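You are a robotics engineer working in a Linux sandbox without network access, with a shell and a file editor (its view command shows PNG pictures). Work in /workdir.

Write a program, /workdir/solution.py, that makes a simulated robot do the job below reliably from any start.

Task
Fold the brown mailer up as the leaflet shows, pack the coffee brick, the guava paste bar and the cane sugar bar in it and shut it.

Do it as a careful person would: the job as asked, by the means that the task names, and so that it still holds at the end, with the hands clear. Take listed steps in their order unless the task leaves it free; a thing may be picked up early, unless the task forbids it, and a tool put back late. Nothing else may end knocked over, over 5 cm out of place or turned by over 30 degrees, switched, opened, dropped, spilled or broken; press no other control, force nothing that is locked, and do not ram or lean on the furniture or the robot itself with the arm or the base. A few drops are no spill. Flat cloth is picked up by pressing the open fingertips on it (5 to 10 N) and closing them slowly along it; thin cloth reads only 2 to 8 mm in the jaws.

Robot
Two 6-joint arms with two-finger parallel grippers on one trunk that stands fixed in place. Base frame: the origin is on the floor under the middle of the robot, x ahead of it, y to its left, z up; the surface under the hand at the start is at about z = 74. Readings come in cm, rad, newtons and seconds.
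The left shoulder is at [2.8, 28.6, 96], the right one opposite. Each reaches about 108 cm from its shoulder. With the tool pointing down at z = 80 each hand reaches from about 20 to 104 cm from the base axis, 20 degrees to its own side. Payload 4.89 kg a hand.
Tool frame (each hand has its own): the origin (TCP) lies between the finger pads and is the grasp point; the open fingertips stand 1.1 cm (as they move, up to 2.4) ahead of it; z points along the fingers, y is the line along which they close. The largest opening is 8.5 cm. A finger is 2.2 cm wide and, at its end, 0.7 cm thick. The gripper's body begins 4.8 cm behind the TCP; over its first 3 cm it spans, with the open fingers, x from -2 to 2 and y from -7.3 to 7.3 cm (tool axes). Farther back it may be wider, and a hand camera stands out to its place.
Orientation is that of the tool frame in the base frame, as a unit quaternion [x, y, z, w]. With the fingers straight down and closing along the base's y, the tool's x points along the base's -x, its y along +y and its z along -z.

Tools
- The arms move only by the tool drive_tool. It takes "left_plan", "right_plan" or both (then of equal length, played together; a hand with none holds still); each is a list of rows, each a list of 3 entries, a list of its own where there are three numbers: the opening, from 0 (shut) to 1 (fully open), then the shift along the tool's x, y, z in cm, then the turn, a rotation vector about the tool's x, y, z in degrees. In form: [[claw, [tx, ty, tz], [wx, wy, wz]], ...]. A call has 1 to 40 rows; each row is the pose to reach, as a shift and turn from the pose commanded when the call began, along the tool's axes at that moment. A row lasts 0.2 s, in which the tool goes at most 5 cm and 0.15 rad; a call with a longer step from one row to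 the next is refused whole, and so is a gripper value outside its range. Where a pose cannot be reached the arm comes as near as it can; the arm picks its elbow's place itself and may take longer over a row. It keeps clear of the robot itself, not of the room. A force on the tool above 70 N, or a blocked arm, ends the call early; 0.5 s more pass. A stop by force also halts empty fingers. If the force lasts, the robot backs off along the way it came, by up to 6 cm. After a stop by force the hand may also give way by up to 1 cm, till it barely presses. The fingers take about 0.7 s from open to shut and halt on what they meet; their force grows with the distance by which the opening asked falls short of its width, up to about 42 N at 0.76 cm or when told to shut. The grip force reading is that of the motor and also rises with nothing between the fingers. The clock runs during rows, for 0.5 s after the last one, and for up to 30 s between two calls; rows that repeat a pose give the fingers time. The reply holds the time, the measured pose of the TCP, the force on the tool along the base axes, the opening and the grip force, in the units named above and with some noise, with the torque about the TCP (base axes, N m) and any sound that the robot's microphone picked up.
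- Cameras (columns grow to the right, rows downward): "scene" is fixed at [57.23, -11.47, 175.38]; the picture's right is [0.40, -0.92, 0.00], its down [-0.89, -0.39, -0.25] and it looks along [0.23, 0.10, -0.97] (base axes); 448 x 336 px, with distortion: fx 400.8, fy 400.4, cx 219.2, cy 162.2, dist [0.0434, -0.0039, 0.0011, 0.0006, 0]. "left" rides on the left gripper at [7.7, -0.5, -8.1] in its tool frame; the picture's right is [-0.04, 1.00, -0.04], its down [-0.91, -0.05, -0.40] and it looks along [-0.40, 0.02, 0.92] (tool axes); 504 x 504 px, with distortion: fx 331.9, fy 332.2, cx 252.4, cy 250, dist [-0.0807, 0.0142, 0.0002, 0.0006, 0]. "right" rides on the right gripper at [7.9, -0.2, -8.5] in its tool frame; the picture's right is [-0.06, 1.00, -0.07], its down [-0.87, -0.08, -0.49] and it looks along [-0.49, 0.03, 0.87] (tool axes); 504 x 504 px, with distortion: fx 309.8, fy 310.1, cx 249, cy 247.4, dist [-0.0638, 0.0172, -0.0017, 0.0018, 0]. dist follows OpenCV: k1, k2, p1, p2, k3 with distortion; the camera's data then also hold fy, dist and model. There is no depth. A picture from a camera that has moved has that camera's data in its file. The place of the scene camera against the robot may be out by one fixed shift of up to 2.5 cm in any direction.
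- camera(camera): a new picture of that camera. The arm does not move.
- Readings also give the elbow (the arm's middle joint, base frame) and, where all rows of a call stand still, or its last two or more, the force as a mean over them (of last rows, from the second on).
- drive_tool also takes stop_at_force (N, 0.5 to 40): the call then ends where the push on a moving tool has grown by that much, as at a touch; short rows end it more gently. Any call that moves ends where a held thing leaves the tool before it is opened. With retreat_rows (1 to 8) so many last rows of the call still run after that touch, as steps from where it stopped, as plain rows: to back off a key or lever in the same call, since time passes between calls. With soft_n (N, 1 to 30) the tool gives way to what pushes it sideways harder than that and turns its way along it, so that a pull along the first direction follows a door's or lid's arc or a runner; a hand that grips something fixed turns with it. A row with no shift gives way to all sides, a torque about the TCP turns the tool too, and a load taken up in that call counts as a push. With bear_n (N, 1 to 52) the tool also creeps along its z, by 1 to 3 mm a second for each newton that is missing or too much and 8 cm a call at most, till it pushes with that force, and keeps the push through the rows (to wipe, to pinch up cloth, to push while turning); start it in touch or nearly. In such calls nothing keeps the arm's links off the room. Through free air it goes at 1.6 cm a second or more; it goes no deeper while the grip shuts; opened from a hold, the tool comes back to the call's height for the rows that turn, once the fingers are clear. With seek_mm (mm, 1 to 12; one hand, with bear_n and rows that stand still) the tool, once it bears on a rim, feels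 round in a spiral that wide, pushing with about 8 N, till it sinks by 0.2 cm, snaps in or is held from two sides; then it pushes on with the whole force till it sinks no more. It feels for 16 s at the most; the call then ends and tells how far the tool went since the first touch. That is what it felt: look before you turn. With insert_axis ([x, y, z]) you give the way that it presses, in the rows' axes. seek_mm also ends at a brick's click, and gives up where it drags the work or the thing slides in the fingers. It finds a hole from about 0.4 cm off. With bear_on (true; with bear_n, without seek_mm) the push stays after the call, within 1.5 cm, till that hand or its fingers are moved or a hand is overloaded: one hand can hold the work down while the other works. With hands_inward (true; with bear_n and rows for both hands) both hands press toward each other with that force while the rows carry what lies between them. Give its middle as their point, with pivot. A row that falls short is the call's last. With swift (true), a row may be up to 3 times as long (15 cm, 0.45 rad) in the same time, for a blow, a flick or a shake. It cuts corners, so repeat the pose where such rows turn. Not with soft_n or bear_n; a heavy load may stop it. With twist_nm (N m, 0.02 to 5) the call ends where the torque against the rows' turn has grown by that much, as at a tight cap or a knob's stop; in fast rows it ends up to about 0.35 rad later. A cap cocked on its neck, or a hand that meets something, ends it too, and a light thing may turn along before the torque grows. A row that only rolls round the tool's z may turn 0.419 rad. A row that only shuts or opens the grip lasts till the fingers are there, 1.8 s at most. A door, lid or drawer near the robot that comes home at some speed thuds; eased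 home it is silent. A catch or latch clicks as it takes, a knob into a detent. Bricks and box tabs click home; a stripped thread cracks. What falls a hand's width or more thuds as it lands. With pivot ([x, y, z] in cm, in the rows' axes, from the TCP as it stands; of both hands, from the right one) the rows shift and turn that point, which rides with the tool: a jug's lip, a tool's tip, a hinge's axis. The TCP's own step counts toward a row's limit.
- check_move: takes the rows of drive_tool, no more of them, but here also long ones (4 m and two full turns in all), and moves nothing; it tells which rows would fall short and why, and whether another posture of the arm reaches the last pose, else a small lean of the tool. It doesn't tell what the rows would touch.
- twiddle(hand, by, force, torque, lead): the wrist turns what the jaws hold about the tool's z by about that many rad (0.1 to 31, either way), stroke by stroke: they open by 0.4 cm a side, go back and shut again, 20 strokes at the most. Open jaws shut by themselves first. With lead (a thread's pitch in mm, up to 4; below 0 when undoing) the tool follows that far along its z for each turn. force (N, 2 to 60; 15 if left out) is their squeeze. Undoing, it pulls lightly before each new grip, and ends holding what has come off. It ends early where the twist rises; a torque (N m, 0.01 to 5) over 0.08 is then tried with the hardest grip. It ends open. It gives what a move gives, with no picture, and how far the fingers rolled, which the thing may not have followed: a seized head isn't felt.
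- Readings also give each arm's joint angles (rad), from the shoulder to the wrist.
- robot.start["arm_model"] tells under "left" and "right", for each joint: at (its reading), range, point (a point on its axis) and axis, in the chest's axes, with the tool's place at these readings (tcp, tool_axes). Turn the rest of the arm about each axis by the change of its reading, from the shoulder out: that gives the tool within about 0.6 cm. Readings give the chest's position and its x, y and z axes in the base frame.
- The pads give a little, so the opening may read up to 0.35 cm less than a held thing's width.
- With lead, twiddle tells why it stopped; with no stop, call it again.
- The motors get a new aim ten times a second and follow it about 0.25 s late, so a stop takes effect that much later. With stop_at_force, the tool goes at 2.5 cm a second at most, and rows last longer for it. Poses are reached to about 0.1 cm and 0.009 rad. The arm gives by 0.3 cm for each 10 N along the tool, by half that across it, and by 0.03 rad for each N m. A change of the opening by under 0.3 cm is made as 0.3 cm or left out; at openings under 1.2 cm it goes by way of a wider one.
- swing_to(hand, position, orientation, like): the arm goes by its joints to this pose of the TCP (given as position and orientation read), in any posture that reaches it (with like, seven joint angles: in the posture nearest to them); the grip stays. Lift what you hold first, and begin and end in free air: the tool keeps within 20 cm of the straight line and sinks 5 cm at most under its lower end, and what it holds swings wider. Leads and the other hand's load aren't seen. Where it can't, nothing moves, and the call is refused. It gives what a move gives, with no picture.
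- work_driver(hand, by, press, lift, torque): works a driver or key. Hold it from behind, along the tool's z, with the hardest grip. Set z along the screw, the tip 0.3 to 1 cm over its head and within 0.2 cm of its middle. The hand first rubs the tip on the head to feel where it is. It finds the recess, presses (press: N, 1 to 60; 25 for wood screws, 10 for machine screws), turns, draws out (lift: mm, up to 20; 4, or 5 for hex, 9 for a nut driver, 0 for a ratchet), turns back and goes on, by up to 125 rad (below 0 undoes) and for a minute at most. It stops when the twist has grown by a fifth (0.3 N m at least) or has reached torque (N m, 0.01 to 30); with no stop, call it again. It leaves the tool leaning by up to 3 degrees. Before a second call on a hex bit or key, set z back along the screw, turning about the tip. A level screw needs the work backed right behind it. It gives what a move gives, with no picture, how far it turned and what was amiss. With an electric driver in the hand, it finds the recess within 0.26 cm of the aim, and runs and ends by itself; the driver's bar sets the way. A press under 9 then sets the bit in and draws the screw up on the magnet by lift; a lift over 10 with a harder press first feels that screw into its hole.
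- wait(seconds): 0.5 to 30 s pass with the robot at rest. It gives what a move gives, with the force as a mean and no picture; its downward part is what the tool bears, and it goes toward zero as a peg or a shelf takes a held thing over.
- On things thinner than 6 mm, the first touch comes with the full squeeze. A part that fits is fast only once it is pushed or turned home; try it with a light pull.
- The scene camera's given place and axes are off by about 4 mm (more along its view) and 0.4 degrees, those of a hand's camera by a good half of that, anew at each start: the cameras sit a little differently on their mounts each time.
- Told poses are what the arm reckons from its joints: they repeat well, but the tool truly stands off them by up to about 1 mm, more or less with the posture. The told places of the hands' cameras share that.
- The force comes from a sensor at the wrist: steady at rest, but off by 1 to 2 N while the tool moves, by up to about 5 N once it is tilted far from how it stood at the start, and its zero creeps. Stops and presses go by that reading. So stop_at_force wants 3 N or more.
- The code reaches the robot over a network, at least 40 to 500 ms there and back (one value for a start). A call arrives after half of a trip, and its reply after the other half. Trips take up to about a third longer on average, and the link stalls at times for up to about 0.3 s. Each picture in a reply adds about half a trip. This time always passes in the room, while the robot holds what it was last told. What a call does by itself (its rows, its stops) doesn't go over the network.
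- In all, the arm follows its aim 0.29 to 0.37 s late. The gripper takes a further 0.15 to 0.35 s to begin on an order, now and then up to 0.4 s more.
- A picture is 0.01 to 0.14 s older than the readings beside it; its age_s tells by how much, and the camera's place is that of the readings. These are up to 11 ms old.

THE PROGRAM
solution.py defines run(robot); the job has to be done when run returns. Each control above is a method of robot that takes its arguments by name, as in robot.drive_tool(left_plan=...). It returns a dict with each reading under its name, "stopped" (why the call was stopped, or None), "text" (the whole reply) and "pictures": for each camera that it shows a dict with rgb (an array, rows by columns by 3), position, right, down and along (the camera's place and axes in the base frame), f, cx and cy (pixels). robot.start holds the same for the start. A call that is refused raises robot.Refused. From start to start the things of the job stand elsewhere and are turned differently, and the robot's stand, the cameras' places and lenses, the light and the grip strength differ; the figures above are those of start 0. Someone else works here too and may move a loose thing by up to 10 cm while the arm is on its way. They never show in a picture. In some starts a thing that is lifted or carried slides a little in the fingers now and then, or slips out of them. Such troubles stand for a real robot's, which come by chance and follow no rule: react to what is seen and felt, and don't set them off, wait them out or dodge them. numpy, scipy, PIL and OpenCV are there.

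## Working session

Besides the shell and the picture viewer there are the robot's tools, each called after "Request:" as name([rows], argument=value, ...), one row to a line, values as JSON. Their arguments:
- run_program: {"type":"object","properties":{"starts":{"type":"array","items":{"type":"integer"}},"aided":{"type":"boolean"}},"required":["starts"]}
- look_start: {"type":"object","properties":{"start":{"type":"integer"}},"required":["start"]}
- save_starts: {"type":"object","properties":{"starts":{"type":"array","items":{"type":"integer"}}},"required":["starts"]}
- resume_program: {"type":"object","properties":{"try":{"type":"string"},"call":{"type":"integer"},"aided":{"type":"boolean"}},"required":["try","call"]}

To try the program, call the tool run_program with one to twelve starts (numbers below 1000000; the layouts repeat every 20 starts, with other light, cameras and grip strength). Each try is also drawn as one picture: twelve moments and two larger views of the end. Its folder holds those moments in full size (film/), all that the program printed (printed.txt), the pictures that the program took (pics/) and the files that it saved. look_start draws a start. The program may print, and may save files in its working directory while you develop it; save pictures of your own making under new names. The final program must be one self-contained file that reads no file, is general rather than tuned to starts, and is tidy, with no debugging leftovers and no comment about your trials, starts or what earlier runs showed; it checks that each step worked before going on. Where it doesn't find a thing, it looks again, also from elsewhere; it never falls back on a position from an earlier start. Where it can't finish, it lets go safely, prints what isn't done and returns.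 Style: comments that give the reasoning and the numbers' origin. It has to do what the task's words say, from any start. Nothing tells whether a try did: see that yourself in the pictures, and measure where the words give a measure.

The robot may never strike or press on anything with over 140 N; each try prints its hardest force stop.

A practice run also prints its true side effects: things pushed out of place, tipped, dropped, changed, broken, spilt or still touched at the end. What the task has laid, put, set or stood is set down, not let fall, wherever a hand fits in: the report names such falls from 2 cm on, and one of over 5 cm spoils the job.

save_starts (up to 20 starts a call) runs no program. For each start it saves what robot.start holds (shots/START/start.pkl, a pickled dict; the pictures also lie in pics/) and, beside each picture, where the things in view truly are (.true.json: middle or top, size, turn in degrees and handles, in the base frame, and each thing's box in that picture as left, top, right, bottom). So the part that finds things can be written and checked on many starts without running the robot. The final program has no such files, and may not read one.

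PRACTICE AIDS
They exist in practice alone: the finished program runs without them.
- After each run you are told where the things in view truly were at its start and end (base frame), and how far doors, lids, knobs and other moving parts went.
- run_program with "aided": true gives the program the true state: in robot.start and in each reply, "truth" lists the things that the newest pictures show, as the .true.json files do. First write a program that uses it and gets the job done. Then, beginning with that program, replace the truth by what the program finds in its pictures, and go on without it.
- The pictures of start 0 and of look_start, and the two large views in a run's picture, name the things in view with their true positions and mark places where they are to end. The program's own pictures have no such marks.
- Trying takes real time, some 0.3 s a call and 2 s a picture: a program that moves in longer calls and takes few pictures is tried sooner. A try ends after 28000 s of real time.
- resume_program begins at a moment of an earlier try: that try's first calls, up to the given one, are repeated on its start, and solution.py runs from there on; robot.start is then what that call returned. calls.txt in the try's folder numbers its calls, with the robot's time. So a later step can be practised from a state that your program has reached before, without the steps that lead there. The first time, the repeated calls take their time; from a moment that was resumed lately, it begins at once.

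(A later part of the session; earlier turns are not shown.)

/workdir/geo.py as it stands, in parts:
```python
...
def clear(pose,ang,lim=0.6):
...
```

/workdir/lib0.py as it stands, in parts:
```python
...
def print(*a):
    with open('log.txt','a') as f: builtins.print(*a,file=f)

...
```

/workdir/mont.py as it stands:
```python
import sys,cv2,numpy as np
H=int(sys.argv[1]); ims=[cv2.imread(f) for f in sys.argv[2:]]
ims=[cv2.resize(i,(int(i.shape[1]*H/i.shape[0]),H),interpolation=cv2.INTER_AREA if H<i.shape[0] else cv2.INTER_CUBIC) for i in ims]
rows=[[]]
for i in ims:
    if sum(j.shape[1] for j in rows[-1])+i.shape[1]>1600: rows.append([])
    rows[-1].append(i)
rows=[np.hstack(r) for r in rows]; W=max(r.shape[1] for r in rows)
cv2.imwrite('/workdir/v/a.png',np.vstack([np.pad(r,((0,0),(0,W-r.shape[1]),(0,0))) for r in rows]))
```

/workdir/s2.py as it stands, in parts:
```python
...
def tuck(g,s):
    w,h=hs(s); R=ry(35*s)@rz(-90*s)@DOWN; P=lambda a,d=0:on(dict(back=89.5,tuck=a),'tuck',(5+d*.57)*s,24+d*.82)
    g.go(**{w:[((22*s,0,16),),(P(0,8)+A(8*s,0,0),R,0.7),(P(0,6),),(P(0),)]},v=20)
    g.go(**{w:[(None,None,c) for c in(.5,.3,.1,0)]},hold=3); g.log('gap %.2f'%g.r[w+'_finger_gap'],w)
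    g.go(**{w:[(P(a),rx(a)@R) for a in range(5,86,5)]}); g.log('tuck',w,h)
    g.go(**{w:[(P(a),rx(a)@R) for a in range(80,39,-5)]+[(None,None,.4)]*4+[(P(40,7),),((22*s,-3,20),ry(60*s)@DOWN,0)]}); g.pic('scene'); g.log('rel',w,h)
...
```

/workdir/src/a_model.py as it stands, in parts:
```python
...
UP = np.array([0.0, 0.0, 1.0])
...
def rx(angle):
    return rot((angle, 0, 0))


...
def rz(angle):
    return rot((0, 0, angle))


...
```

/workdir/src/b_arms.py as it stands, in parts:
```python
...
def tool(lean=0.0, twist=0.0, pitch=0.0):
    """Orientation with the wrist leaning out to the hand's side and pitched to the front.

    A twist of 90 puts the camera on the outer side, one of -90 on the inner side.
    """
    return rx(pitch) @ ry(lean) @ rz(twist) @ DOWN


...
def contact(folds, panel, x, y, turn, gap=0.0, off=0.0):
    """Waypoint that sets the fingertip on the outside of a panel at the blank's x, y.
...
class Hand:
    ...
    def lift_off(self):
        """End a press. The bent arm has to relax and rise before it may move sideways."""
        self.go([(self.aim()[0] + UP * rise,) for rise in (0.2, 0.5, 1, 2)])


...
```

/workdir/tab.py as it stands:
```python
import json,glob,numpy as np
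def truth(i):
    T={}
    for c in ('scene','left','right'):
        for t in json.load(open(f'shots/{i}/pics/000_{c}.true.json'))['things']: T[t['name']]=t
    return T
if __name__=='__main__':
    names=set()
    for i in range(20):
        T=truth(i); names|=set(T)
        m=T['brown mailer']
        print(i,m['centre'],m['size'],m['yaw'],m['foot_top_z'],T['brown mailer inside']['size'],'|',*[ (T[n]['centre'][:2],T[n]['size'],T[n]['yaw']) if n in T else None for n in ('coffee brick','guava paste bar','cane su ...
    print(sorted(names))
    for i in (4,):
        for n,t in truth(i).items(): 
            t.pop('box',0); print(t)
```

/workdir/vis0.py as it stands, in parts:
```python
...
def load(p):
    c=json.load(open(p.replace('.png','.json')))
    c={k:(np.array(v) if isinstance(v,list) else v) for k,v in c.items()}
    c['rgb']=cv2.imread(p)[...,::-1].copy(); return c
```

View /workdir/v/a.png

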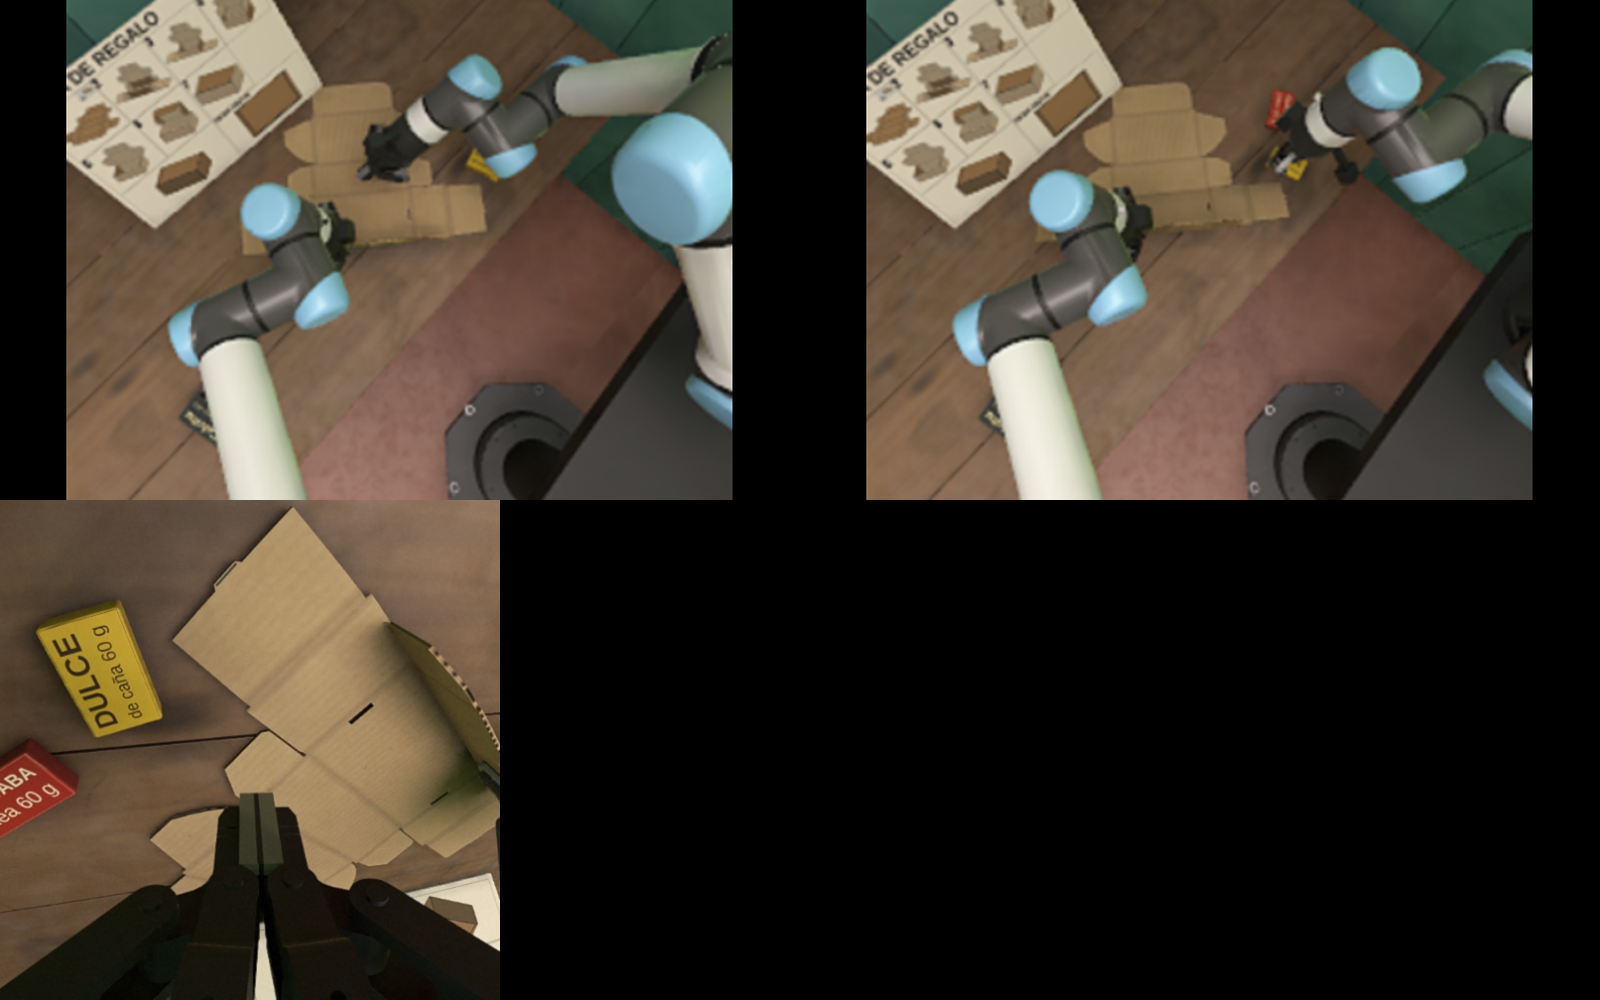

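```bash
cd /workdir && cat dry.py && cat dryall.sh && cat geo.py | head -70; grep -n "L \|overbend\|seat_tab\|roll_flap" runs/039_start111/log.txt | cut -d: -f2- | cut -c1-150 | tail -42
```

```text
"""offline kinematic dry run: python dry.py [layouts] ; env V=1 for card clearance"""
import os; os.environ['OMP_NUM_THREADS']=os.environ['OPENBLAS_NUM_THREADS']='1'
import sys,os,pickle,numpy as np,cv2
from scipy.spatial.transform import Rotation
from tab import truth
import geo
G={}
exec(''.join(open('src/'+f).read() for f in('a_model.py','b_arms.py','d_job.py')),G)
Q0={h:np.array(geo.AM[h]['at']) for h in geo.HANDS}
def segd(a,b,c,d):
    t=np.linspace(0,1,7)[:,None]; P=a+(b-a)*t; v=d-c; u=np.clip((P-c)@v/(v@v+1e-9),0,1)[:,None]
    return np.linalg.norm(P-c-u*v,axis=1).min()
def caps(h,q,gap):
    p,R,ax,pt=geo.fk(h,q); z=R[:,2]; w=p-24.2*z; u=lambda v:v/np.linalg.norm(v)
    y=R[:,1]*(gap/2+1.2)
    return {'fore':(pt[3],pt[4],4.5),'w1':(pt[4]-2*u(pt[5]-pt[4]),pt[5],4.2),'w2':(pt[5]-2*u(w-pt[5]),w,4.2),'w3':(w-2*z,p-10*z,4.0),
      'cam':(p+R@[7.9,0,-9.5],p+R@[4,0,-12],2.2),'link':(p-4*z-y,p-4*z+y,1.6)}
def span(h,p,R):
    sg=1 if h=='left' else -1; w=p-24.2*R[:,2]-[6,42*sg,96]; a=np.arctan2(w[1],w[0])+sg*np.arcsin(13.4/np.hypot(*w[:2]))
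    n=np.array([-np.sin(a),np.cos(a),0]); d=np.cross(R[:,2],n); d/=np.linalg.norm(d); v=w-10*d
    return np.linalg.norm(v-n*(v@n))
class Fake:
    class Refused(Exception): pass
    def __init__(s,i,z):
        s.start=pickle.load(open(f'shots/{i}/start.pkl','rb')); s.r=dict(s.start); s.z=z; s.t=0; s.calls=0
        s.q={h:np.array(s.r[h+'_joint angles']) for h in geo.HANDS}; s.g={h:8.5 for h in geo.HANDS}; s.stat={}; s.held=.3
    def note(s,k,v,x=''):
        if v<s.stat.get(k,(1e9,))[0]: s.stat[k]=(v,x,sys._getframe().f_back.f_locals.get('line'))
    def wait(s,seconds): return s.r
    def drive_tool(s,**kw):
        P={h:kw[h+'_plan'] for h in geo.HANDS if h+'_plan' in kw}; s.calls+=1
        f=sys._getframe()
        while f.f_locals.get('self').__class__.__name__!='Job': f=f.f_back
        line='%s:%d'%(f.f_code.co_name,f.f_lineno-f.f_code.co_firstlineno)
        B={h:(np.array(s.r[h+'_position']),Rotation.from_quat(s.r[h+'_orientation']).as_matrix()) for h in P}; n=len(next(iter(P.values()))); s.t+=n*.2+.9
        for k in range(n):
            for h in P:
                c,t,w=P[h][k]; p=B[h][0]+B[h][1]@t; R=B[h][1]@Rotation.from_rotvec(w,degrees=True).as_matrix()
                s.note('step',5-np.linalg.norm(p-s.r[h+'_position']))
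                s.r[h+'_position']=p; s.r[h+'_orientation']=Rotation.from_matrix(R).as_quat(); s.g[h]=c*8.5; s.r[h+'_finger_gap']=max(c*8.5,.9 if 'roll' in line else s.held)
                d=span(h,p,R); s.note('far',81.7-d,h[0])
                if d>81.3: continue
                q,e,pt=geo.ik(h,p,R,s.q[h]); s.note('dq',25-np.degrees(abs(q-s.q[h]).max()),h); s.q[h]=q if e<8 else s.q[h]
                lo,hi=np.array(geo.AM[h]['range']).T; m=np.degrees(np.minimum(q-lo,hi-q)); m[2]=99
                s.note('reach',-e,h); s.note('joint',m.min(),h[0]+str(m.argmin())); s.note('table',min(pt[4,2],pt[5,2])-s.z-6,h)
                if os.environ.get('V'):
                    M=s.job.mailer; F={k.replace('front ','f').replace('back ','b').replace('+','R').replace('-','L'):v for k,v in M.folds.items()}
                    Rm=geo.rz(-M.yaw)@R; x=geo.clear((M.from_base(p)+Rm[:,2]*geo.ahead(c),Rm,c),F,0.4)
                    if x and (line,h) not in s.seen: s.seen.add((line,h)); print('      ',line,h[0],'%d/%d'%(k+1,n),x[:70])
            C=[caps(h,s.q[h],s.g[h]) for h in geo.HANDS]
            if np.linalg.norm(C[0]['w3'][0]-C[1]['w3'][0])<45:
                for a,A in C[0].items():
                    for b,Bq in C[1].items(): s.note('arms',segd(A[0],A[1],Bq[0],Bq[1])-A[2]-Bq[2],a+'/'+b)
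        s.r['text']=''; s.r['stopped']=None; return dict(s.r)
class Gift: pass
class Eyes:
    def __init__(s,robot,arms,mailer): s.m=mailer; s.robot=robot; s.arms=arms
    def find_blank(s): t=T['brown mailer']; s.m.origin=np.array(t['centre'])-[0,0,.15]; s.m.yaw=t['yaw']
    def view(s,n): pass
    def calibrate(s,v): pass
    def look(s,e={}): s.m.folds.update(e); s.arms.clicks+=1
    def find_gift(s,n): t=T[n]; return G['Gift'](n,(*t['centre'][:2],s.m.origin[2]),t['yaw'],t['size'])
    def check_gift(s,h,g): s.robot.held=g.width; return g
E=[0,'']; _e=G['Hand'].eased
def eased(s,t,R):
    Q=_e(s,t,R); a=np.degrees(np.arccos(min(1,Q[:,2]@R[:,2])))
    if a>E[0]:
        f=sys._getframe()
        while f.f_locals.get('self').__class__.__name__!='Job': f=f.f_back
        E[:]=a,'%s %s:%d'%(s.name,f.f_code.co_name,f.f_lineno-f.f_code.co_firstlineno)
    return Q
G['Hand'].eased=eased
G['Eyes']=Eyes; J=G['Job']; J.note_height=lambda *a:None; J.nestle=lambda s,h:h.shift([0,.7,-.3])
exec(open('dry_extra.py').read()) if os.path.exists('dry_extra.py') else 0
for i in [int(a) for a in sys.argv[1:]] or range(20):
    T=truth(i)
    for j in(i+20,i+40):
        if os.path.exists(f'shots/{j}'): T={**truth(j),**T}
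    r=Fake(i,T['brown mailer']['centre'][2]); job=r.job=J(r); print('==',i,T['brown mailer']['centre'][:2],T['brown mailer']['yaw'])
    for st,*a in job.steps():
        if isinstance(st,str): st,*a=a
        r.stat={}; r.held=.3; r.seen=set(); st(*a)
        lim=dict(far=.5,reach=-.1,joint=7,table=2,arms=2,dq=-10,step=0.05)
        bad=['%s %.1f %s %s'%(k,*v) for k,v in r.stat.items() if v[0]<lim[k]]
        if st.__name__=='turn_round': bad.append(str((job.mailer.origin.round(),job.mailer.yaw)))
        if E[0]>4: bad.append('ease %.0f %s'%tuple(E))
        E[0]=0
        if bad or os.environ.get('V'): print('  ',st.__name__,*[getattr(x,'name',x) for x in a],'|',' | '.join(bad))
    print('   t %.0f calls %d'%(r.t,r.calls))
#!/bin/bash
cd /workdir; python dry.py 0 1 2 3 4 5 6 7 8 9 > /tmp/a.txt 2>&1 & python dry.py 10 11 12 13 14 15 16 17 18 19 > /tmp/b.txt 2>&1; wait; cat /tmp/a.txt /tmp/b.txt | grep -v "^   t " | cut -c1-170
import numpy as np, cv2, pickle
exec(open('/workdir/lib0.py').read()); exec(open('/workdir/model0.py').read())
from builtins import print
from scipy.spatial import ConvexHull
def parts(claw):
    d=4.27*(1-claw); dz=ahead(claw)-1.1; P={}
    def circ(y,z,r): return [(y+r*np.cos(a),z+r*np.sin(a)) for a in np.arange(8)*np.pi/4]
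    th=np.arctan2(3.7,4.4)-np.arctan2(3.7-d,4.4+dz)
    e=(3.06+3.15*np.cos(th)+.41*np.sin(th),-8.35+3.15*np.sin(th)-.41*np.cos(th))
    S={'pad':(1.1,[(y-d,z+dz) for y in(4.27,5.0) for z in(-2.65,1.1)]),
       'fol':(1.35,[(5.0-d,-0.6+dz)]+circ(6.82-d,-4+dz,.55)+circ(5.02-d,-3.35+dz,.55)),
       'spr':(1.95,circ(1.32,-7.75,.6)+circ(5.02-d,-3.35+dz,.6)),
       'cou':(1.2,circ(*e,.7)+circ(6.82-d,-4+dz,.55)),'drv':(1.2,circ(*e,.7)+circ(3.06,-8.35,.7))}
    for s in(1,-1):
        for n,(w,q) in S.items(): P[n+'+-'[s<0]]=np.array([(x,s*y,z) for y,z in q for x in(-w,w)])
    cyl=lambda r,a,b:np.array([(x,y,z) for x,y in circ(0,0,r) for z in(a,b)])
    P['body']=np.vstack([cyl(3.9,-14.2,-9),[(x,y,-6.5) for x in(-3,3) for y in(-3,3)]])
    P['cam']=np.array([A(7.9,0,-8.3)+ry(-26)@A(x,y,z) for x in(-2.2,2.2) for y in(-2.2,2.2) for z in(-2.6,0)])
    P['brk']=np.array([(x,y,z+k) for x,z in((3,-13.5),(8.5,-11)) for y in(-.8,.8) for k in(-.4,.4)])
    P['wr3']=cyl(4.2,-19,-14.2); P['wr2']=cyl(5,-30,-19)
    return P
_c={}
def samples(claw):
    k=round(claw,2)
    if k not in _c:
        o={}
        for n,v in parts(k).items():
            pts=[]
            for t in ConvexHull(v).simplices:
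                a,b,c=v[t]; m=int(max(np.linalg.norm(b-a),np.linalg.norm(c-a),np.linalg.norm(c-b))/(0.35 if n[:3] in('pad','fol') else 0.7))+1
                pts+=[a+(b-a)*i/m+(c-a)*j/m for i in range(m+1) for j in range(m+1-i)]
            pts=np.array(pts); _,i=np.unique(np.round(pts/0.25),axis=0,return_index=True); o[n]=np.vstack([pts[i],v])
        _c[k]=o
    return _c[k]
def place(pose,v):
    t,R,c=pose; return (np.asarray(t,float)-R[:,2]*ahead(c))+v@R.T
def clear(pose,ang,lim=0.6):
    F=frames(ang); out={}
    for gn,v in samples(pose[2]).items():
        W=place(pose,v); out[(gn,'table')]=W[:,2].min()
        for n,(R,t) in F.items():
            L=(W-t)@R; poly=np.array(PANELS[n][3],float); e=np.roll(poly,-1,0)-poly; nr=np.c_[e[:,1],-e[:,0]]; nr/=np.linalg.norm(nr,axis=1)[:,None]
            d=(L[:,:2]@nr.T-(poly*nr).sum(1)).max(1); h=abs(L[:,2]-.15)-.15
            D=np.hypot(np.maximum(d,0),np.maximum(h,0)).min()
            ins=d<0
            if D<0.2 and ins.any():
                z=L[ins,2]-.15; pen=min(z.max()+.15,.15-z.min())
                if pen>0: D=-min(pen,-d[h<0.2].min() if (h<0.2).any() else pen)
            out[(gn,n)]=D
    return ' '.join('%s/%s:%.2f'%(*k,v) for k,v in sorted(out.items(),key=lambda x:x[1]) if v<lim)
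def hands(a,b):
    from scipy.spatial import cKDTree
    best=(99,)
    for n,v in samples(a[2]).items():
        T=cKDTree(place(a,v))
        for m,w in samples(b[2]).items(): best=min(best,(round(float(T.query(place(b,w[::3]))[0].min()),1),n,m))
    return best
def draw(scenes,fn='/workdir/v/a.png',S=9,W=420,H=340):
    rows=[]
    for V in (np.array([[1,0,0],[0,0,-1],[0,1,0.]]),np.array([[0,1,0],[0,0,-1],[-1,0,0.]]),np.array([[1,0,0],[0,-1,0],[0,0,-1.]])):
        row=[]
        for ang,poses in scenes:
            im=np.full((H,W,3),255,np.uint8); O=[]
            for n,(R,t) in frames(ang).items(): O.append((np.array([R@A(x,y,z)+t for x,y in PANELS[n][3] for z in(0,.3)]),(120,170,210)))
            for k,p in enumerate(poses):
                for n,v in parts(p[2]).items(): O.append((place(p,v),[(200,160,120),(140,200,140)][k]))
            for v,c in sorted(O,key=lambda o:-(o[0]@V[2]).mean()):
                h=cv2.convexHull((v@V[:2].T*S+(W/2,H-20 if V[1,2] else H/2)).astype(np.int32)); o=im.copy(); cv2.fillPoly(o,[h],c); im=cv2.addWeighted(im,.4,o,.6,0); cv2.polylines(im,[h],True,(40,40,40))
            row.append(im)
        rows.append(np.hstack(row))
 L 9 find_blank:11 d 0.0 0.0 0.0 yaw -0.4 tilt 0
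 L 13 crease_front:7 d 0.0 0.0 0.0 yaw 0.0 tilt 0
 L 31 crease_front:24 d 0.0 0.2 -0.1 yaw 0.4 tilt 0 front=49
 L 37 crease_back:7 d -0.1 -0.1 -0.1 yaw -0.3 tilt 0
 L 47 crease_back:25 d -0.0 0.1 0.1 yaw -0.1 tilt 1 front=88 back=22
 L 56 raise_back:12 d -0.7 0.0 -0.1 yaw -0.2 tilt 0 front=49
   59 overbend:8 (l 15.87 0.00 0.60 F -3 -5 25 g7.92 r -0.16 1.72 2.35 F 6 3 47 g0.00
   60 overbend:13 (l 15.87 0.00 0.60 F -3 -4 25 g7.92 r -0.17 1.62 2.07 F 8 1 50 g0.00
 L 64 raise_back:29 d 0.0 -0.3 -0.1 yaw -1.1 tilt 0 back=84 bear+=-17 bear-=-17
 L 74 raise_front:22 d 0.0 0.0 -0.1 yaw 0.2 tilt 0
   77 overbend:8 l -0.02 -1.07 3.10 F -1 -4 25 g7.44 (r 16.59 -0.02 0.59 F -2 -2 25 g7.96
   78 overbend:13 l -0.01 -0.86 2.70 F -1 -0 30 g7.52 (r 16.59 -0.01 0.59 F -2 -1 25 g7.96
   79 overbend:13 l 0.04 -0.65 2.27 F -0 5 29 g7.48 (r 16.59 -0.01 0.59 F -2 -2 25 g7.96
   80 overbend:13 l 0.05 -0.67 1.72 F -1 7 22 g7.48 (r 16.58 -0.01 0.59 F -2 -1 25 g7.96
 L 89 raise_front:30 d 0.0 0.2 -0.1 yaw -0.6 tilt 0 fear+=-38 fear-=-38
 L 92 hold_front:8 d 0.0 0.0 -0.1 yaw 0.0 tilt 0
 L 102 fold_ear:16 d -0.0 0.1 -0.1 yaw 0.0 tilt 0 front=90 back=76 bear+=83
 L 108 fold_ear:16 d 0.0 0.0 -0.1 yaw 0.1 tilt 0 back=76 fear+=88
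 L 113 hold_front:8 d 0.0 0.0 -0.1 yaw 0.2 tilt 0
 L 123 fold_ear:16 d 0.0 0.0 -0.1 yaw 0.1 tilt 0 back=77 bear-=86
 L 129 fold_ear:16 d 0.1 -0.1 -0.1 yaw 0.1 tilt 0 back=77 fear-=87
 L 132 fold_side:2 d 0.0 0.0 -0.1 yaw 0.0 tilt 0 back=77
 L 140 set_back:13 d 0.0 0.0 -0.1 yaw -0.3 tilt 0 back=83
   146 roll_flap:10 l 7.69 -0.99 8.33 F -0 -2 4 g6.07 (r 3.39 -5.11 2.64 F 1 0 4 g0.29
   147 roll_flap:11 l 8.52 -0.99 2.31 F 0 2 -1 g1.87 (r 3.37 -5.10 2.63 F -1 -0 4 g0.29
   148 roll_flap:11 l 9.00 -1.00 2.47 F -0 1 -2 g0.92 (r 3.33 -5.09 2.64 F -1 1 4 g0.29
   149 roll_flap:12 l 9.00 -1.01 2.47 F -0 1 -3 g0.92 (r 3.33 -5.09 2.64 F -1 1 4 g0.29
   150 roll_flap:14 l 9.02 -1.01 2.64 F -1 1 1 g3.43 (r 3.35 -5.11 2.62 F 0 -1 6 g0.29
   151 roll_flap:15 l 8.96 -1.32 8.65 F -0 0 -0 g3.43 (r 3.37 -5.12 2.62 F 0 -0 6 g0.29
   152 seat_tab:2 l 8.96 -1.31 8.64 F 0 1 -1 g0.00 (r 3.36 -5.11 2.62 F 0 -0 4 g0.29
   153 seat_tab:3 l 8.26 -0.99 7.39 F 1 1 1 g0.00 (r 3.36 -5.11 2.62 F 1 0 3 g0.29
   154 seat_tab:5 l 8.12 -1.02 7.02 F -3 -4 25 g0.00 (r 3.36 -5.13 2.62 F -1 1 2 g0.29
   155 seat_tab:7 l 8.98 -1.03 9.66 F 1 1 -0 g0.00 (r 3.36 -5.11 2.62 F 0 -0 3 g0.29
   156 seat_tab:8 l 20.98 -7.09 15.18 F 1 -2 3 g0.00 (r 3.35 -5.12 2.62 F 0 -0 3 g0.29
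 L 159 fold_side:12 d 0.0 0.0 -0.1 yaw 0.1 tilt 0 outer-=52 inner-=63
FAIL the tab did not click into its slot
 L 162 ? d 0.0 0.0 -0.1 yaw 0.0 tilt 0
```

```bash
cd /workdir && grep -n "def side" -A48 s2_038.py | cut -c1-200 | head -80; python -c "
import json,glob
f=glob.glob('shots/14/pics/*scene.true.json')[0]
d=json.load(open(f)); d=d if isinstance(d,list) else d['things']
for t in d:
    if t['name'] in ('brown mailer','brown mailer back wall','brown mailer right wall top','brown mailer lid','brown mailer right inner wall'): print(t)
print([t['name'] for t in d if 'brown' not in t['name']])"
```

```text
99:def side(g,s):
100-    w,h=hs(s); t='R' if s>0 else 'L'; y=-1
101-    RW=lambda tl,tw=-90:rx(5)@ry(s*tl)@rz(tw*s)@DOWN
102-    piv=A(-22.85*s if abs(tang(g)['outer'+'RL'[s>0]])<20 else -9.4*s,0,0); t0,R0=g.ctip(h),g.cR(h); tb=np.degrees(5/abs(22.85*s-piv[0]))
103-    tilt=lambda b:(piv+ry(-s*b)@(t0+UP*.4-piv),ry(-s*b)@R0)
104-    g.go(**{h:[tilt(b) for b in np.linspace(0,tb,5)],w:[((27*s,y,8),RW(55),0),((25*s,y,2.5),)]},v=20); g.log('tilted',h)
105-    g.go(**{w:[((20.5*s,y,2.0),)]},v=8); g.log('under',w,h)
106-    def wp(o,p,tl,d=3.5,tw=-90):
107-        T={'outer'+t:o,'top'+t:max(p/2,p-10),'inner'+t:min(p/2,10)}
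108-        return touch(T,'inner'+t,s*(16.51+d),y,RW(tl,tw),off=np.tan(np.radians(max(0,90-tl-o-p)))*(6.5-d))
109-    g.go(**{h:[tilt(b) for b in np.linspace(tb,0,8)]+[(t0,R0)]},v=8); g.log('lowered',w,h); g.reframe()
110-    for a0,a1 in((20,50),(55,90)):
111-        g.go(**{w:[wp(a,8,np.interp(a,(25,70),(55,20)),4.5) for a in np.linspace(a0,a1,7)]},v=10); g.log('outer%d'%a1,w,h)
112-    g.go(**{w:[wp(90,p,20,4.5,tw) for p,tw in zip(np.linspace(10,62,13),np.linspace(-90,0,13))]},v=8); g.log('p62',w)
113-def roll(g,s):
114-    w,h=hs(s); t='R' if s>0 else 'L'; y=-1
115-    def wp(p,op=1):
116-        tp=np.interp(p,(62,140,150,180),(52,130,130,60))
117-        c=on({'outer'+t:90,'top'+t:tp,'inner'+t:p-tp},'inner'+t,s*21.0,y,-.15); tl=np.interp(p,(90,170),(20,0))
118-        gap=op*min(6,(9.5-s*c[0])/cosd(tl)+max(0,90-p)/20)
119-        return (c+gap/2*A(s*cosd(tl),0,-sind(tl)),rx(5)@ry(s*tl)@DOWN,gap/8.5)
120-    g.go(**{w:[wp(62,o) for o in np.linspace(0,1,10)]},v=5); g.log('open',w)
121-    p0=62
122-    for p1 in(90,120,140,155,165,172,180):
123-        g.go(**{w:[wp(p) for p in np.linspace(p0,p1,8)]},v=5); g.log('p%d gap %.2f grip %.1f'%(p1,g.r[w+'_finger_gap'],g.r[w+'_grasp_force']),w); p0=p1
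124-    g.go(**{w:[(None,None,0.03)]},hold=3); g.log('squeeze gap %.2f'%g.r[w+'_finger_gap'],w)
125-    g.go(**{w:[(None,None,0.4)]},hold=3); g.log('opened',w)
126-    g.pic(h,'scene')
127-def ridge(g,s):
128-    w,h=hs(s); R=rx(5)@DOWN
129-    g.go(**{w:[((9*s,-1.3,8.5),),((9*s,-1,8.5),R,0),((8.3*s,-1,7.3),)]},v=10)
130-    for k in range(8):
131-        g.go(**{w:[(g.ctip(w)-0.25*UP,)]}); g.log('ridge',w)
132-        if g.F(w)[2]>35: break
133-    g.go(**{w:[((9*s,-1,9.5),),((14*s,-2,11),)]},v=8); g.log('off',h)
134-def letgo(g,s):
135-    w,h=hs(s)
136-    g.go(**{h:[(None,None,c) for c in(.2,.4,.4,.4,.4)]+[((-5*s,-5.3,9),),((-20*s,-6,12),DOWN)]}); g.pic('scene'); g.log('let go')
137-def pack(g):
138-    for n,k in(('guava paste bar',1),('cane sugar bar',-1),('coffee brick',0)):
139-        t=g.T[n]; c=g.M.T@(np.array(t['centre'])-g.o); s=1 if c[0]>0 else -1; w,h=hs(s); c[2]=0.5 if k else 0.8; W=t['size'][1]
140-        a=(t['yaw']-np.degrees(np.arctan2(g.M[1,0],g.M[0,0]))-90+90)%180-90
141-        R=rz(a)@rx(6)@DOWN; op=(W+2.5)/8.5
142-        g.go(**{w:[(c+UP*9,R,op),(c+UP*3,)],h:[((-38*s,-3,16),DOWN)]},v=20); g.go(**{w:[(c,)]},v=6)
143-        g.go(**{w:[(None,None,q) for q in np.linspace(op,(W-.5)/8.5,5)]},hold=3); g.log('grip %.2f of %.2f, %.0f N'%(g.r[w+'_finger_gap'],W,g.r[w+'_grasp_force']),w)
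144-        L=ry(-20*k); p=A(k*2.95,0.35,0.4)+L@A(k*W/2,0,c[2]) if k else A(0,.35,2.15)
145-        g.go(**{w:[(c+UP*9,),((22*s,-1,9.5),rx(6)@DOWN),((k*2,0.3,9.5),L@rx(6)@DOWN),(p+L@UP*1.5,)]},v=18); g.log('above %.2f %.0f N'%(g.r[w+'_finger_gap'],g.r[w+'_grasp_force']),w)
146-        g.go(**{w:[(p,)]},v=3,stop_at_force=5); g.log('down',w)
147-        g.go(**{w:[(None,None,(W+.5)/8.5)]},hold=3); g.log('open %.2f'%g.r[w+'_finger_gap'],w)
{'name': 'brown mailer', 'centre': [68.0, 2.1, 73.2], 'size': [18.6, 10.3, 0.3], 'yaw': -95.0, 'tilt': 0, 'foot_top_z': [73.1, 73.4], 'box': [166, 173, 251, 245]}
{'name': 'brown mailer right inner wall', 'centre': [66.2, -17.5, 73.2], 'handles': [[66.0, -20.0, 73.2]], 'moves': 'turns', 'axis': [-1.0, 0.09, 0.0], 'pivot': [66.5, -14.4, 73.2], 'now': -0.0, 'shut_open': [90.0, 0.0], 'box': [257, 223, 298, 272]}
{'name': 'brown mailer right wall top', 'centre': [66.5, -14.1, 73.2], 'moves': 'turns', 'axis': [-1.0, 0.09, 0.0], 'pivot': [66.5, -13.7, 73.2], 'now': -0.0, 'shut_open': [90.0, 0.0], 'box': [254, 223, 275, 258]}
{'name': 'brown mailer back wall', 'centre': [76.3, 1.3, 73.2], 'moves': 'turns', 'axis': [-0.09, -1.0, 0.0], 'pivot': [73.1, 1.6, 73.2], 'now': -0.0, 'shut_open': [90.0, 0.0], 'box': [189, 154, 262, 208]}
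['coffee brick', 'guava paste bar', 'cane sugar bar']
```

```bash
cd /workdir
cat > ck.py <<'E'
"""static clearance helper in new-code terms: from ck import *; cl((tip,turn,gap),folds)"""
import numpy as np, geo
G={}
exec(''.join(open('/workdir/src/'+f).read() for f in('a_model.py','b_arms.py','d_job.py')),G); globals().update(G)
def old(F): return {k.replace('front ','f').replace('back ','b').replace('+','R').replace('-','L'):v for k,v in F.items()}
def cl(p,F,lim=0.8,T=None):
    t,R,g=p
    if T is not None: t,R=T[0].T@(np.array(t)-T[1]),T[0].T@R
    return geo.clear((np.array(t,float),R,g/8.5),old(F),lim)
E
cat > /tmp/t.py <<'E'
from ck import *
for x in (15.6,16.6):
  for b in (110,125,140,158): print(x,b,cl(((x,0,.4),tool(20,90),7.9),{'back':b,'front':49},1.6))
print()
for tw,sw in((-90,0),(-65,0),(-115,0),(-90,25),(-115,15),(-65,15)):
  print(tw,sw)
  for a in(0,12,40,80,125):
    turn=rz(sw)@tool(np.interp(a,(60,125),(58,20)),tw)
    slant = max(0, turn[:, 2] @ rx(a) @ -UP / abs(turn[0, 2]))
    tip = contact({'back': a}, 'tuck', 5.5, 23.6, turn, off=1.6 * slant)[0]
    print('   ',a,tip.round(1),' '.join(x for x in cl((tip,turn,0),{'back':a},1.8).split() if a or 'table' not in x))
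E
PYTHONPATH=. python /tmp/t.py
```

```text
Traceback (most recent call last):
  File "/tmp/t.py", line 1, in <module>
    from ck import *
  File "/workdir/ck.py", line 2, in <module>
    import numpy as np, geo
  File "/workdir/geo.py", line 1, in <module>
    import numpy as np, cv2, pickle
ModuleNotFoundError: No module named 'cv2'
```

```bash
cd /workdir && cp /tmp/t.py t4.py && python t4.py
```

```text
15.6 110 pad+/innerR:-0.24 pad-/innerR:-0.24 pad-/topR:-0.17 pad+/topR:-0.17 pad+/outerR:0.01 pad-/outerR:0.01 pad-/table:0.03 pad+/table:0.03 pad-/bearR:0.82 pad+/fearR:1.16 fol-/bearR:1.18 fol-/innerR:1.24 fol+/innerR:1.24 fol-/topR:1.49 fol+/topR:1.49 fol-/table:1.54 fol+/table:1.54 spr-/bearR:1.54
15.6 125 pad+/innerR:-0.24 pad-/innerR:-0.24 pad-/topR:-0.17 pad+/topR:-0.17 pad+/outerR:0.01 pad-/outerR:0.01 pad-/table:0.03 pad+/table:0.03 pad-/bearR:0.82 pad+/fearR:1.16 fol-/innerR:1.24 fol+/innerR:1.24 fol-/bearR:1.42 fol-/topR:1.49 fol+/topR:1.49 fol-/table:1.54 fol+/table:1.54
15.6 140 pad+/innerR:-0.24 pad-/innerR:-0.24 pad-/topR:-0.17 pad+/topR:-0.17 pad+/outerR:0.01 pad-/outerR:0.01 pad-/table:0.03 pad+/table:0.03 pad-/bearR:0.82 pad+/fearR:1.16 fol-/innerR:1.24 fol+/innerR:1.24 fol-/topR:1.49 fol+/topR:1.49 fol-/table:1.54 fol+/table:1.54
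15.6 158 pad+/innerR:-0.24 pad-/innerR:-0.24 pad-/topR:-0.17 pad+/topR:-0.17 pad+/outerR:0.01 pad-/outerR:0.01 pad-/table:0.03 pad+/table:0.03 pad-/bearR:0.82 pad+/fearR:1.16 fol-/innerR:1.24 fol+/innerR:1.24 spr+/wingR:1.33 fol-/topR:1.49 fol+/topR:1.49 fol-/table:1.54 fol+/table:1.54 fol+/wingR:1.57
16.6 110 pad-/innerR:-0.27 pad+/innerR:-0.27 pad-/table:0.03 pad+/table:0.03 pad-/topR:0.13 pad+/topR:0.13 pad+/outerR:0.36 pad-/outerR:0.36 fol-/innerR:1.24 fol+/innerR:1.24 fol-/table:1.54 fol+/table:1.54
16.6 125 pad-/innerR:-0.27 pad+/innerR:-0.27 pad-/table:0.03 pad+/table:0.03 pad-/topR:0.13 pad+/topR:0.13 pad+/outerR:0.36 pad-/outerR:0.36 fol-/innerR:1.24 fol+/innerR:1.24 fol-/table:1.54 fol+/table:1.54
16.6 140 pad-/innerR:-0.27 pad+/innerR:-0.27 pad-/table:0.03 pad+/table:0.03 pad-/topR:0.13 pad+/topR:0.13 pad+/outerR:0.36 pad-/outerR:0.36 fol-/innerR:1.24 fol+/innerR:1.24 fol-/table:1.54 fol+/table:1.54
16.6 158 pad-/innerR:-0.27 pad+/innerR:-0.27 pad-/table:0.03 pad+/table:0.03 pad-/topR:0.13 pad+/topR:0.13 pad+/outerR:0.36 pad-/outerR:0.36 fol-/innerR:1.24 fol+/innerR:1.24 fol-/table:1.54 fol+/table:1.54

-90 0
    0 [ 5.2 23.6 -2.2] fol+/tuck:-0.99 fol-/tuck:-0.99 cou-/wingR:-0.55 pad+/tuck:-0.53 pad-/tuck:-0.53 fol-/lid:-0.20 fol-/wingR:0.08 spr+/tuck:0.34 spr-/tuck:0.34 cou-/lid:0.64 spr-/lid:0.65 drv-/wingR:0.77 cou-/tuck:1.04 cou+/tuck:1.18 pad-/lid:1.24 spr-/wingR:1.45 pad-/wingR:1.47 body/wingR:1.59
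    12 [ 5.2 23.6  1.7] fol-/tuck:-1.27 fol+/tuck:-0.77 pad-/tuck:-0.59 pad+/tuck:-0.42 fol-/lid:0.17 cou-/wingR:0.26 spr+/tuck:0.33 spr-/tuck:0.37 fol-/wingR:0.59 pad+/table:0.72 pad-/table:0.72 cou-/lid:0.88 cou+/tuck:0.99 spr-/lid:1.03 cou-/tuck:1.28 fol+/table:1.41 fol-/table:1.41 pad-/lid:1.62 pad-/wingR:1.74
    40 [ 5.2 20.5 10.3] fol-/tuck:-1.75 pad-/tuck:-0.55 fol+/tuck:-0.21 pad+/tuck:-0.04 spr+/tuck:0.07 spr-/tuck:0.38 fol-/lid:0.79 cou-/lid:1.39 cou+/tuck:1.57 spr-/lid:1.57 fol-/wingR:1.64 cou-/tuck:1.74
    80 [ 5.2  9.5 17.8] fol-/tuck:-0.68 pad-/tuck:-0.21 spr-/tuck:-0.03 pad+/tuck:0.51 fol+/tuck:0.76 spr+/tuck:0.76 pad-/lid:0.94 pad+/lid:1.54 cou-/tuck:1.58 pad-/wingR:1.68 fol-/lid:1.80
    125 [ 5.4 -4.7 15.4] pad-/tuck:-0.25 pad+/tuck:0.35 fol-/tuck:0.57 pad+/lid:1.32 pad-/lid:1.40 cou-/tuck:1.42 spr-/tuck:1.61 pad-/wingR:1.77
-65 0
    0 [ 5.2 23.6 -2.3] fol+/tuck:-1.96 cou-/wingR:-1.05 pad+/tuck:-0.84 drv-/wingR:-0.67 fol-/tuck:-0.52 pad-/tuck:-0.35 fol-/lid:-0.23 fol-/wingR:-0.22 spr-/tuck:0.31 spr+/tuck:0.32 spr-/lid:0.36 cou-/lid:0.79 pad-/lid:0.84 spr-/wingR:0.93 cou+/tuck:1.11 pad-/wingR:1.20 cou-/tuck:1.26 pad+/lid:1.53 pad+/wingR:1.71 spr+/lid:1.78
    12 [ 5.2 23.6  1.7] fol+/tuck:-1.45 pad+/tuck:-0.76 fol-/tuck:-0.68 pad-/tuck:-0.45 fol-/lid:-0.01 cou-/wingR:0.11 spr+/tuck:0.24 drv-/wingR:0.26 spr-/tuck:0.50 fol-/wingR:0.53 pad-/table:0.55 pad+/table:0.81 cou-/lid:0.90 spr-/lid:0.95 cou+/tuck:0.98 fol-/table:1.26 pad-/lid:1.28 cou-/tuck:1.34 pad-/wingR:1.45 spr-/wingR:1.62 fol+/table:1.78
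    40 [ 5.2 20.6 10.3] fol-/tuck:-1.06 fol+/tuck:-0.56 pad-/tuck:-0.51 pad+/tuck:-0.35 spr+/tuck:0.11 spr-/tuck:0.53 fol-/lid:0.95 cou+/tuck:1.03 cou-/lid:1.40 pad-/lid:1.59 cou-/tuck:1.76 cou-/wingR:1.79
    80 [ 5.2  9.8 17.8] fol-/tuck:-1.54 pad-/tuck:-0.31 spr-/tuck:0.03 spr+/tuck:0.19 pad+/tuck:0.30 fol+/tuck:0.41 pad-/lid:1.46 cou-/tuck:1.65
    125 [ 5.4 -4.7 15.4] pad-/tuck:-0.24 pad+/tuck:0.36 fol-/tuck:0.55 pad-/lid:1.33 pad+/lid:1.34 cou-/tuck:1.39 spr-/tuck:1.47 pad-/wingR:1.64
-115 0
    0 [ 5.2 23.6 -2.3] fol-/tuck:-1.88 pad-/tuck:-0.84 fol+/tuck:-0.52 pad+/tuck:-0.35 fol-/lid:-0.20 fol-/wingR:-0.10 cou-/wingR:0.01 spr+/tuck:0.31 spr-/tuck:0.32 spr-/lid:0.59 cou-/lid:0.60 cou-/tuck:1.03 body/wingR:1.06 pad-/lid:1.20 spr-/wingR:1.28 cou+/tuck:1.44 pad-/wingR:1.69
    12 [ 5.2 23.6  1.7] fol-/tuck:-1.96 pad-/tuck:-0.86 fol+/tuck:-0.31 pad+/tuck:-0.21 fol-/lid:0.03 spr+/tuck:0.22 spr-/tuck:0.37 pad+/table:0.56 fol-/wingR:0.56 cou-/wingR:0.77 spr-/lid:0.80 pad-/table:0.82 cou-/lid:0.91 fol+/table:1.27 pad-/lid:1.27 cou-/tuck:1.28 spr-/wingR:1.40 cou+/tuck:1.55 fol-/table:1.79
    40 [ 5.2 20.4 10.4] fol-/tuck:-1.22 pad-/tuck:-0.69 pad+/tuck:0.11 fol+/tuck:0.22 spr+/tuck:0.28 spr-/tuck:0.30 fol-/lid:1.03 spr-/lid:1.07 fol-/wingR:1.41 pad-/lid:1.45 pad-/wingR:1.69
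    80 [ 5.2  9.6 17.8] fol-/tuck:-1.15 pad-/tuck:-0.08 spr-/tuck:0.10 pad+/tuck:0.60 pad-/lid:1.03 cou-/tuck:1.03 fol+/tuck:1.07 spr+/tuck:1.20 pad+/lid:1.26 pad-/wingR:1.75
    125 [ 5.4 -4.5 15.5] pad-/tuck:-0.31 pad+/tuck:0.17 fol-/tuck:0.48 pad+/lid:1.35 spr-/tuck:1.39 fol+/tuck:1.44 cou-/tuck:1.53 pad-/lid:1.66 pad+/wingR:1.73
-90 25
    0 [ 5.2 23.5 -2.3] fol+/tuck:-1.27 fol-/tuck:-0.95 pad+/tuck:-0.61 pad-/tuck:-0.61 spr+/tuck:-0.02 spr-/tuck:0.37 cou+/tuck:0.57 fol-/lid:0.90 cou-/lid:1.27 fol-/wingR:1.47 pad-/lid:1.58 cou-/tuck:1.66 pad-/wingR:1.79
    12 [ 5.2 23.5  1.7] fol+/tuck:-0.84 fol-/tuck:-0.84 pad-/tuck:-0.52 pad+/tuck:-0.46 spr+/tuck:-0.12 spr-/tuck:0.36 cou+/tuck:0.62 pad+/table:0.74 pad-/table:0.74 fol+/table:1.43 fol-/table:1.43 fol-/lid:1.47 pad-/lid:1.53 cou-/lid:1.62 cou-/tuck:1.77
    40 [ 5.2 20.2 10.5] fol-/tuck:-0.90 pad-/tuck:-0.29 spr+/tuck:-0.03 fol+/tuck:0.03 pad+/tuck:0.03 spr-/tuck:0.22 cou+/tuck:1.55 pad-/lid:1.59
    80 [ 5.2  9.3 17.9] fol-/tuck:-0.75 pad-/tuck:-0.22 spr-/tuck:0.20 pad+/tuck:0.43 pad-/lid:1.08 spr+/tuck:1.15 fol+/tuck:1.29 cou-/tuck:1.33 pad+/lid:1.64 pad-/wingR:1.79
    125 [ 5.4 -4.8 15.4] pad-/tuck:-0.23 pad+/tuck:0.31 fol-/tuck:0.85 pad+/lid:1.28 pad-/lid:1.28 pad-/wingR:1.61
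-115 15
    0 [ 5.2 23.5 -2.3] fol-/tuck:-1.74 pad-/tuck:-0.80 fol+/tuck:-0.77 pad+/tuck:-0.54 spr+/tuck:0.14 spr-/tuck:0.31 fol-/lid:0.46 cou+/tuck:0.93 fol-/wingR:1.02 cou-/lid:1.03 cou-/wingR:1.03 spr-/lid:1.34 cou-/tuck:1.40
    12 [ 5.2 23.6  1.7] fol-/tuck:-1.95 pad-/tuck:-0.77 fol+/tuck:-0.50 pad+/tuck:-0.37 spr+/tuck:-0.05 spr-/tuck:0.31 pad+/table:0.59 fol-/lid:0.72 pad-/table:0.85 cou-/lid:1.26 cou+/tuck:1.26 fol+/table:1.30 fol-/wingR:1.57 spr-/lid:1.57 cou-/tuck:1.61 cou-/wingR:1.64
    40 [ 5.2 20.2 10.6] fol-/tuck:-1.33 pad-/tuck:-0.51 pad+/tuck:0.13 spr-/tuck:0.18 fol+/tuck:0.30 spr+/tuck:0.30 fol-/lid:1.50 pad-/lid:1.52
    80 [ 5.2  9.2 17.9] fol-/tuck:-1.08 pad-/tuck:-0.10 spr-/tuck:0.26 pad+/tuck:0.62 pad-/lid:1.01 pad+/lid:1.12 cou-/tuck:1.18 fol+/tuck:1.33 spr+/tuck:1.40 pad-/wingR:1.77
    125 [ 5.4 -4.7 15.5] pad-/tuck:-0.29 pad+/tuck:0.24 fol-/tuck:0.67 pad+/lid:1.28 pad-/lid:1.54 fol+/tuck:1.72 cou-/tuck:1.73
-65 15
    0 [ 5.2 23.5 -2.3] fol+/tuck:-1.99 pad+/tuck:-0.80 pad-/tuck:-0.31 fol-/tuck:-0.29 spr+/tuck:0.19 fol-/lid:0.40 spr-/tuck:0.49 cou+/tuck:0.74 spr-/lid:0.99 cou-/wingR:1.00 fol-/wingR:1.03 drv-/wingR:1.03 pad-/lid:1.34 cou-/lid:1.36 spr-/wingR:1.57 pad-/wingR:1.58
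    12 [ 5.2 23.6  1.7] fol+/tuck:-1.52 pad+/tuck:-0.68 fol-/tuck:-0.46 pad-/tuck:-0.37 spr+/tuck:0.05 spr-/tuck:0.56 pad-/table:0.58 fol-/lid:0.70 cou+/tuck:0.73 pad+/table:0.84 fol-/table:1.29 fol-/wingR:1.37 cou-/lid:1.42 pad-/lid:1.47 cou-/wingR:1.61 spr-/lid:1.68 pad-/wingR:1.71
    40 [ 5.2 20.3 10.4] fol-/tuck:-0.64 fol+/tuck:-0.42 pad-/tuck:-0.25 pad+/tuck:-0.14 spr+/tuck:-0.03 spr-/tuck:0.51 cou+/tuck:0.99 pad-/lid:1.35 fol-/lid:1.72
    80 [ 5.2  9.5 17.8] fol-/tuck:-0.78 pad-/tuck:-0.21 spr-/tuck:0.16 pad+/tuck:0.32 spr+/tuck:0.36 fol+/tuck:0.64 pad-/lid:1.40 cou-/tuck:1.65
    125 [ 5.4 -4.6 15.5] pad-/tuck:-0.29 pad+/tuck:0.24 fol-/tuck:0.67 pad-/lid:1.32 pad+/lid:1.40 spr-/tuck:1.62 pad-/wingR:1.68 fol+/tuck:1.71 cou-/tuck:1.73
```

```bash
cd /workdir && cat vis0.py && python mont.py 400 runs/039_start113/pics/002_scene.png runs/039_start113/pics/005_left.png runs/039_start113/pics/006_right.png runs/039_start113/pics/014_left.png runs/039_start104/pics/002_scene.png runs/039_start104/pics/005_left.png
```

```text
import pickle,cv2,numpy as np
from tab import truth
def project(c,P):
    d=np.asarray(P,float)-c['position']; z=d@c['along']; x=d@c['right']/z; y=d@c['down']/z
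    k1,k2,p1,p2,k3=c['dist']; r=x*x+y*y; s=1+k1*r+k2*r*r+k3*r**3
    return np.stack([c['cx']+c['f']*(x*s+2*p1*x*y+p2*(r+2*x*x)),c['cy']+c['fy']*(y*s+p1*(r+2*y*y)+2*p2*x*y)],-1)
def start(i): return pickle.load(open(f'shots/{i}/start.pkl','rb'))
if __name__=='__main__':
    out=[]
    for i in range(20):
        c=start(i)['pictures']['scene']; z=truth(i)['brown mailer']['foot_top_z'][0]
        X,Y=np.meshgrid(np.arange(125,25,-1/3),np.arange(65,-65,-1/3),indexing='ij')
        uv=project(c,np.stack([X,Y,X*0+z],-1)).astype(np.float32)
        im=cv2.remap(c['rgb'],uv[...,0],uv[...,1],cv2.INTER_LINEAR)[...,::-1].copy()
        for x in (40,60,80,100): cv2.line(im,(0,(125-x)*3),(15,(125-x)*3),(255,255,255)); cv2.putText(im,str(x),(16,(125-x)*3),0,0.35,(255,255,255))
        cv2.putText(im,str(i),(350,25),0,0.8,(0,255,255),2)
        out.append(im)
    cv2.imwrite('v/a.png',np.vstack([np.hstack(out[r*5:r*5+5]) for r in range(4)]))
import json
def load(p):
    c=json.load(open(p.replace('.png','.json')))
    c={k:(np.array(v) if isinstance(v,list) else v) for k,v in c.items()}
    c['rgb']=cv2.imread(p)[...,::-1].copy(); return c
```

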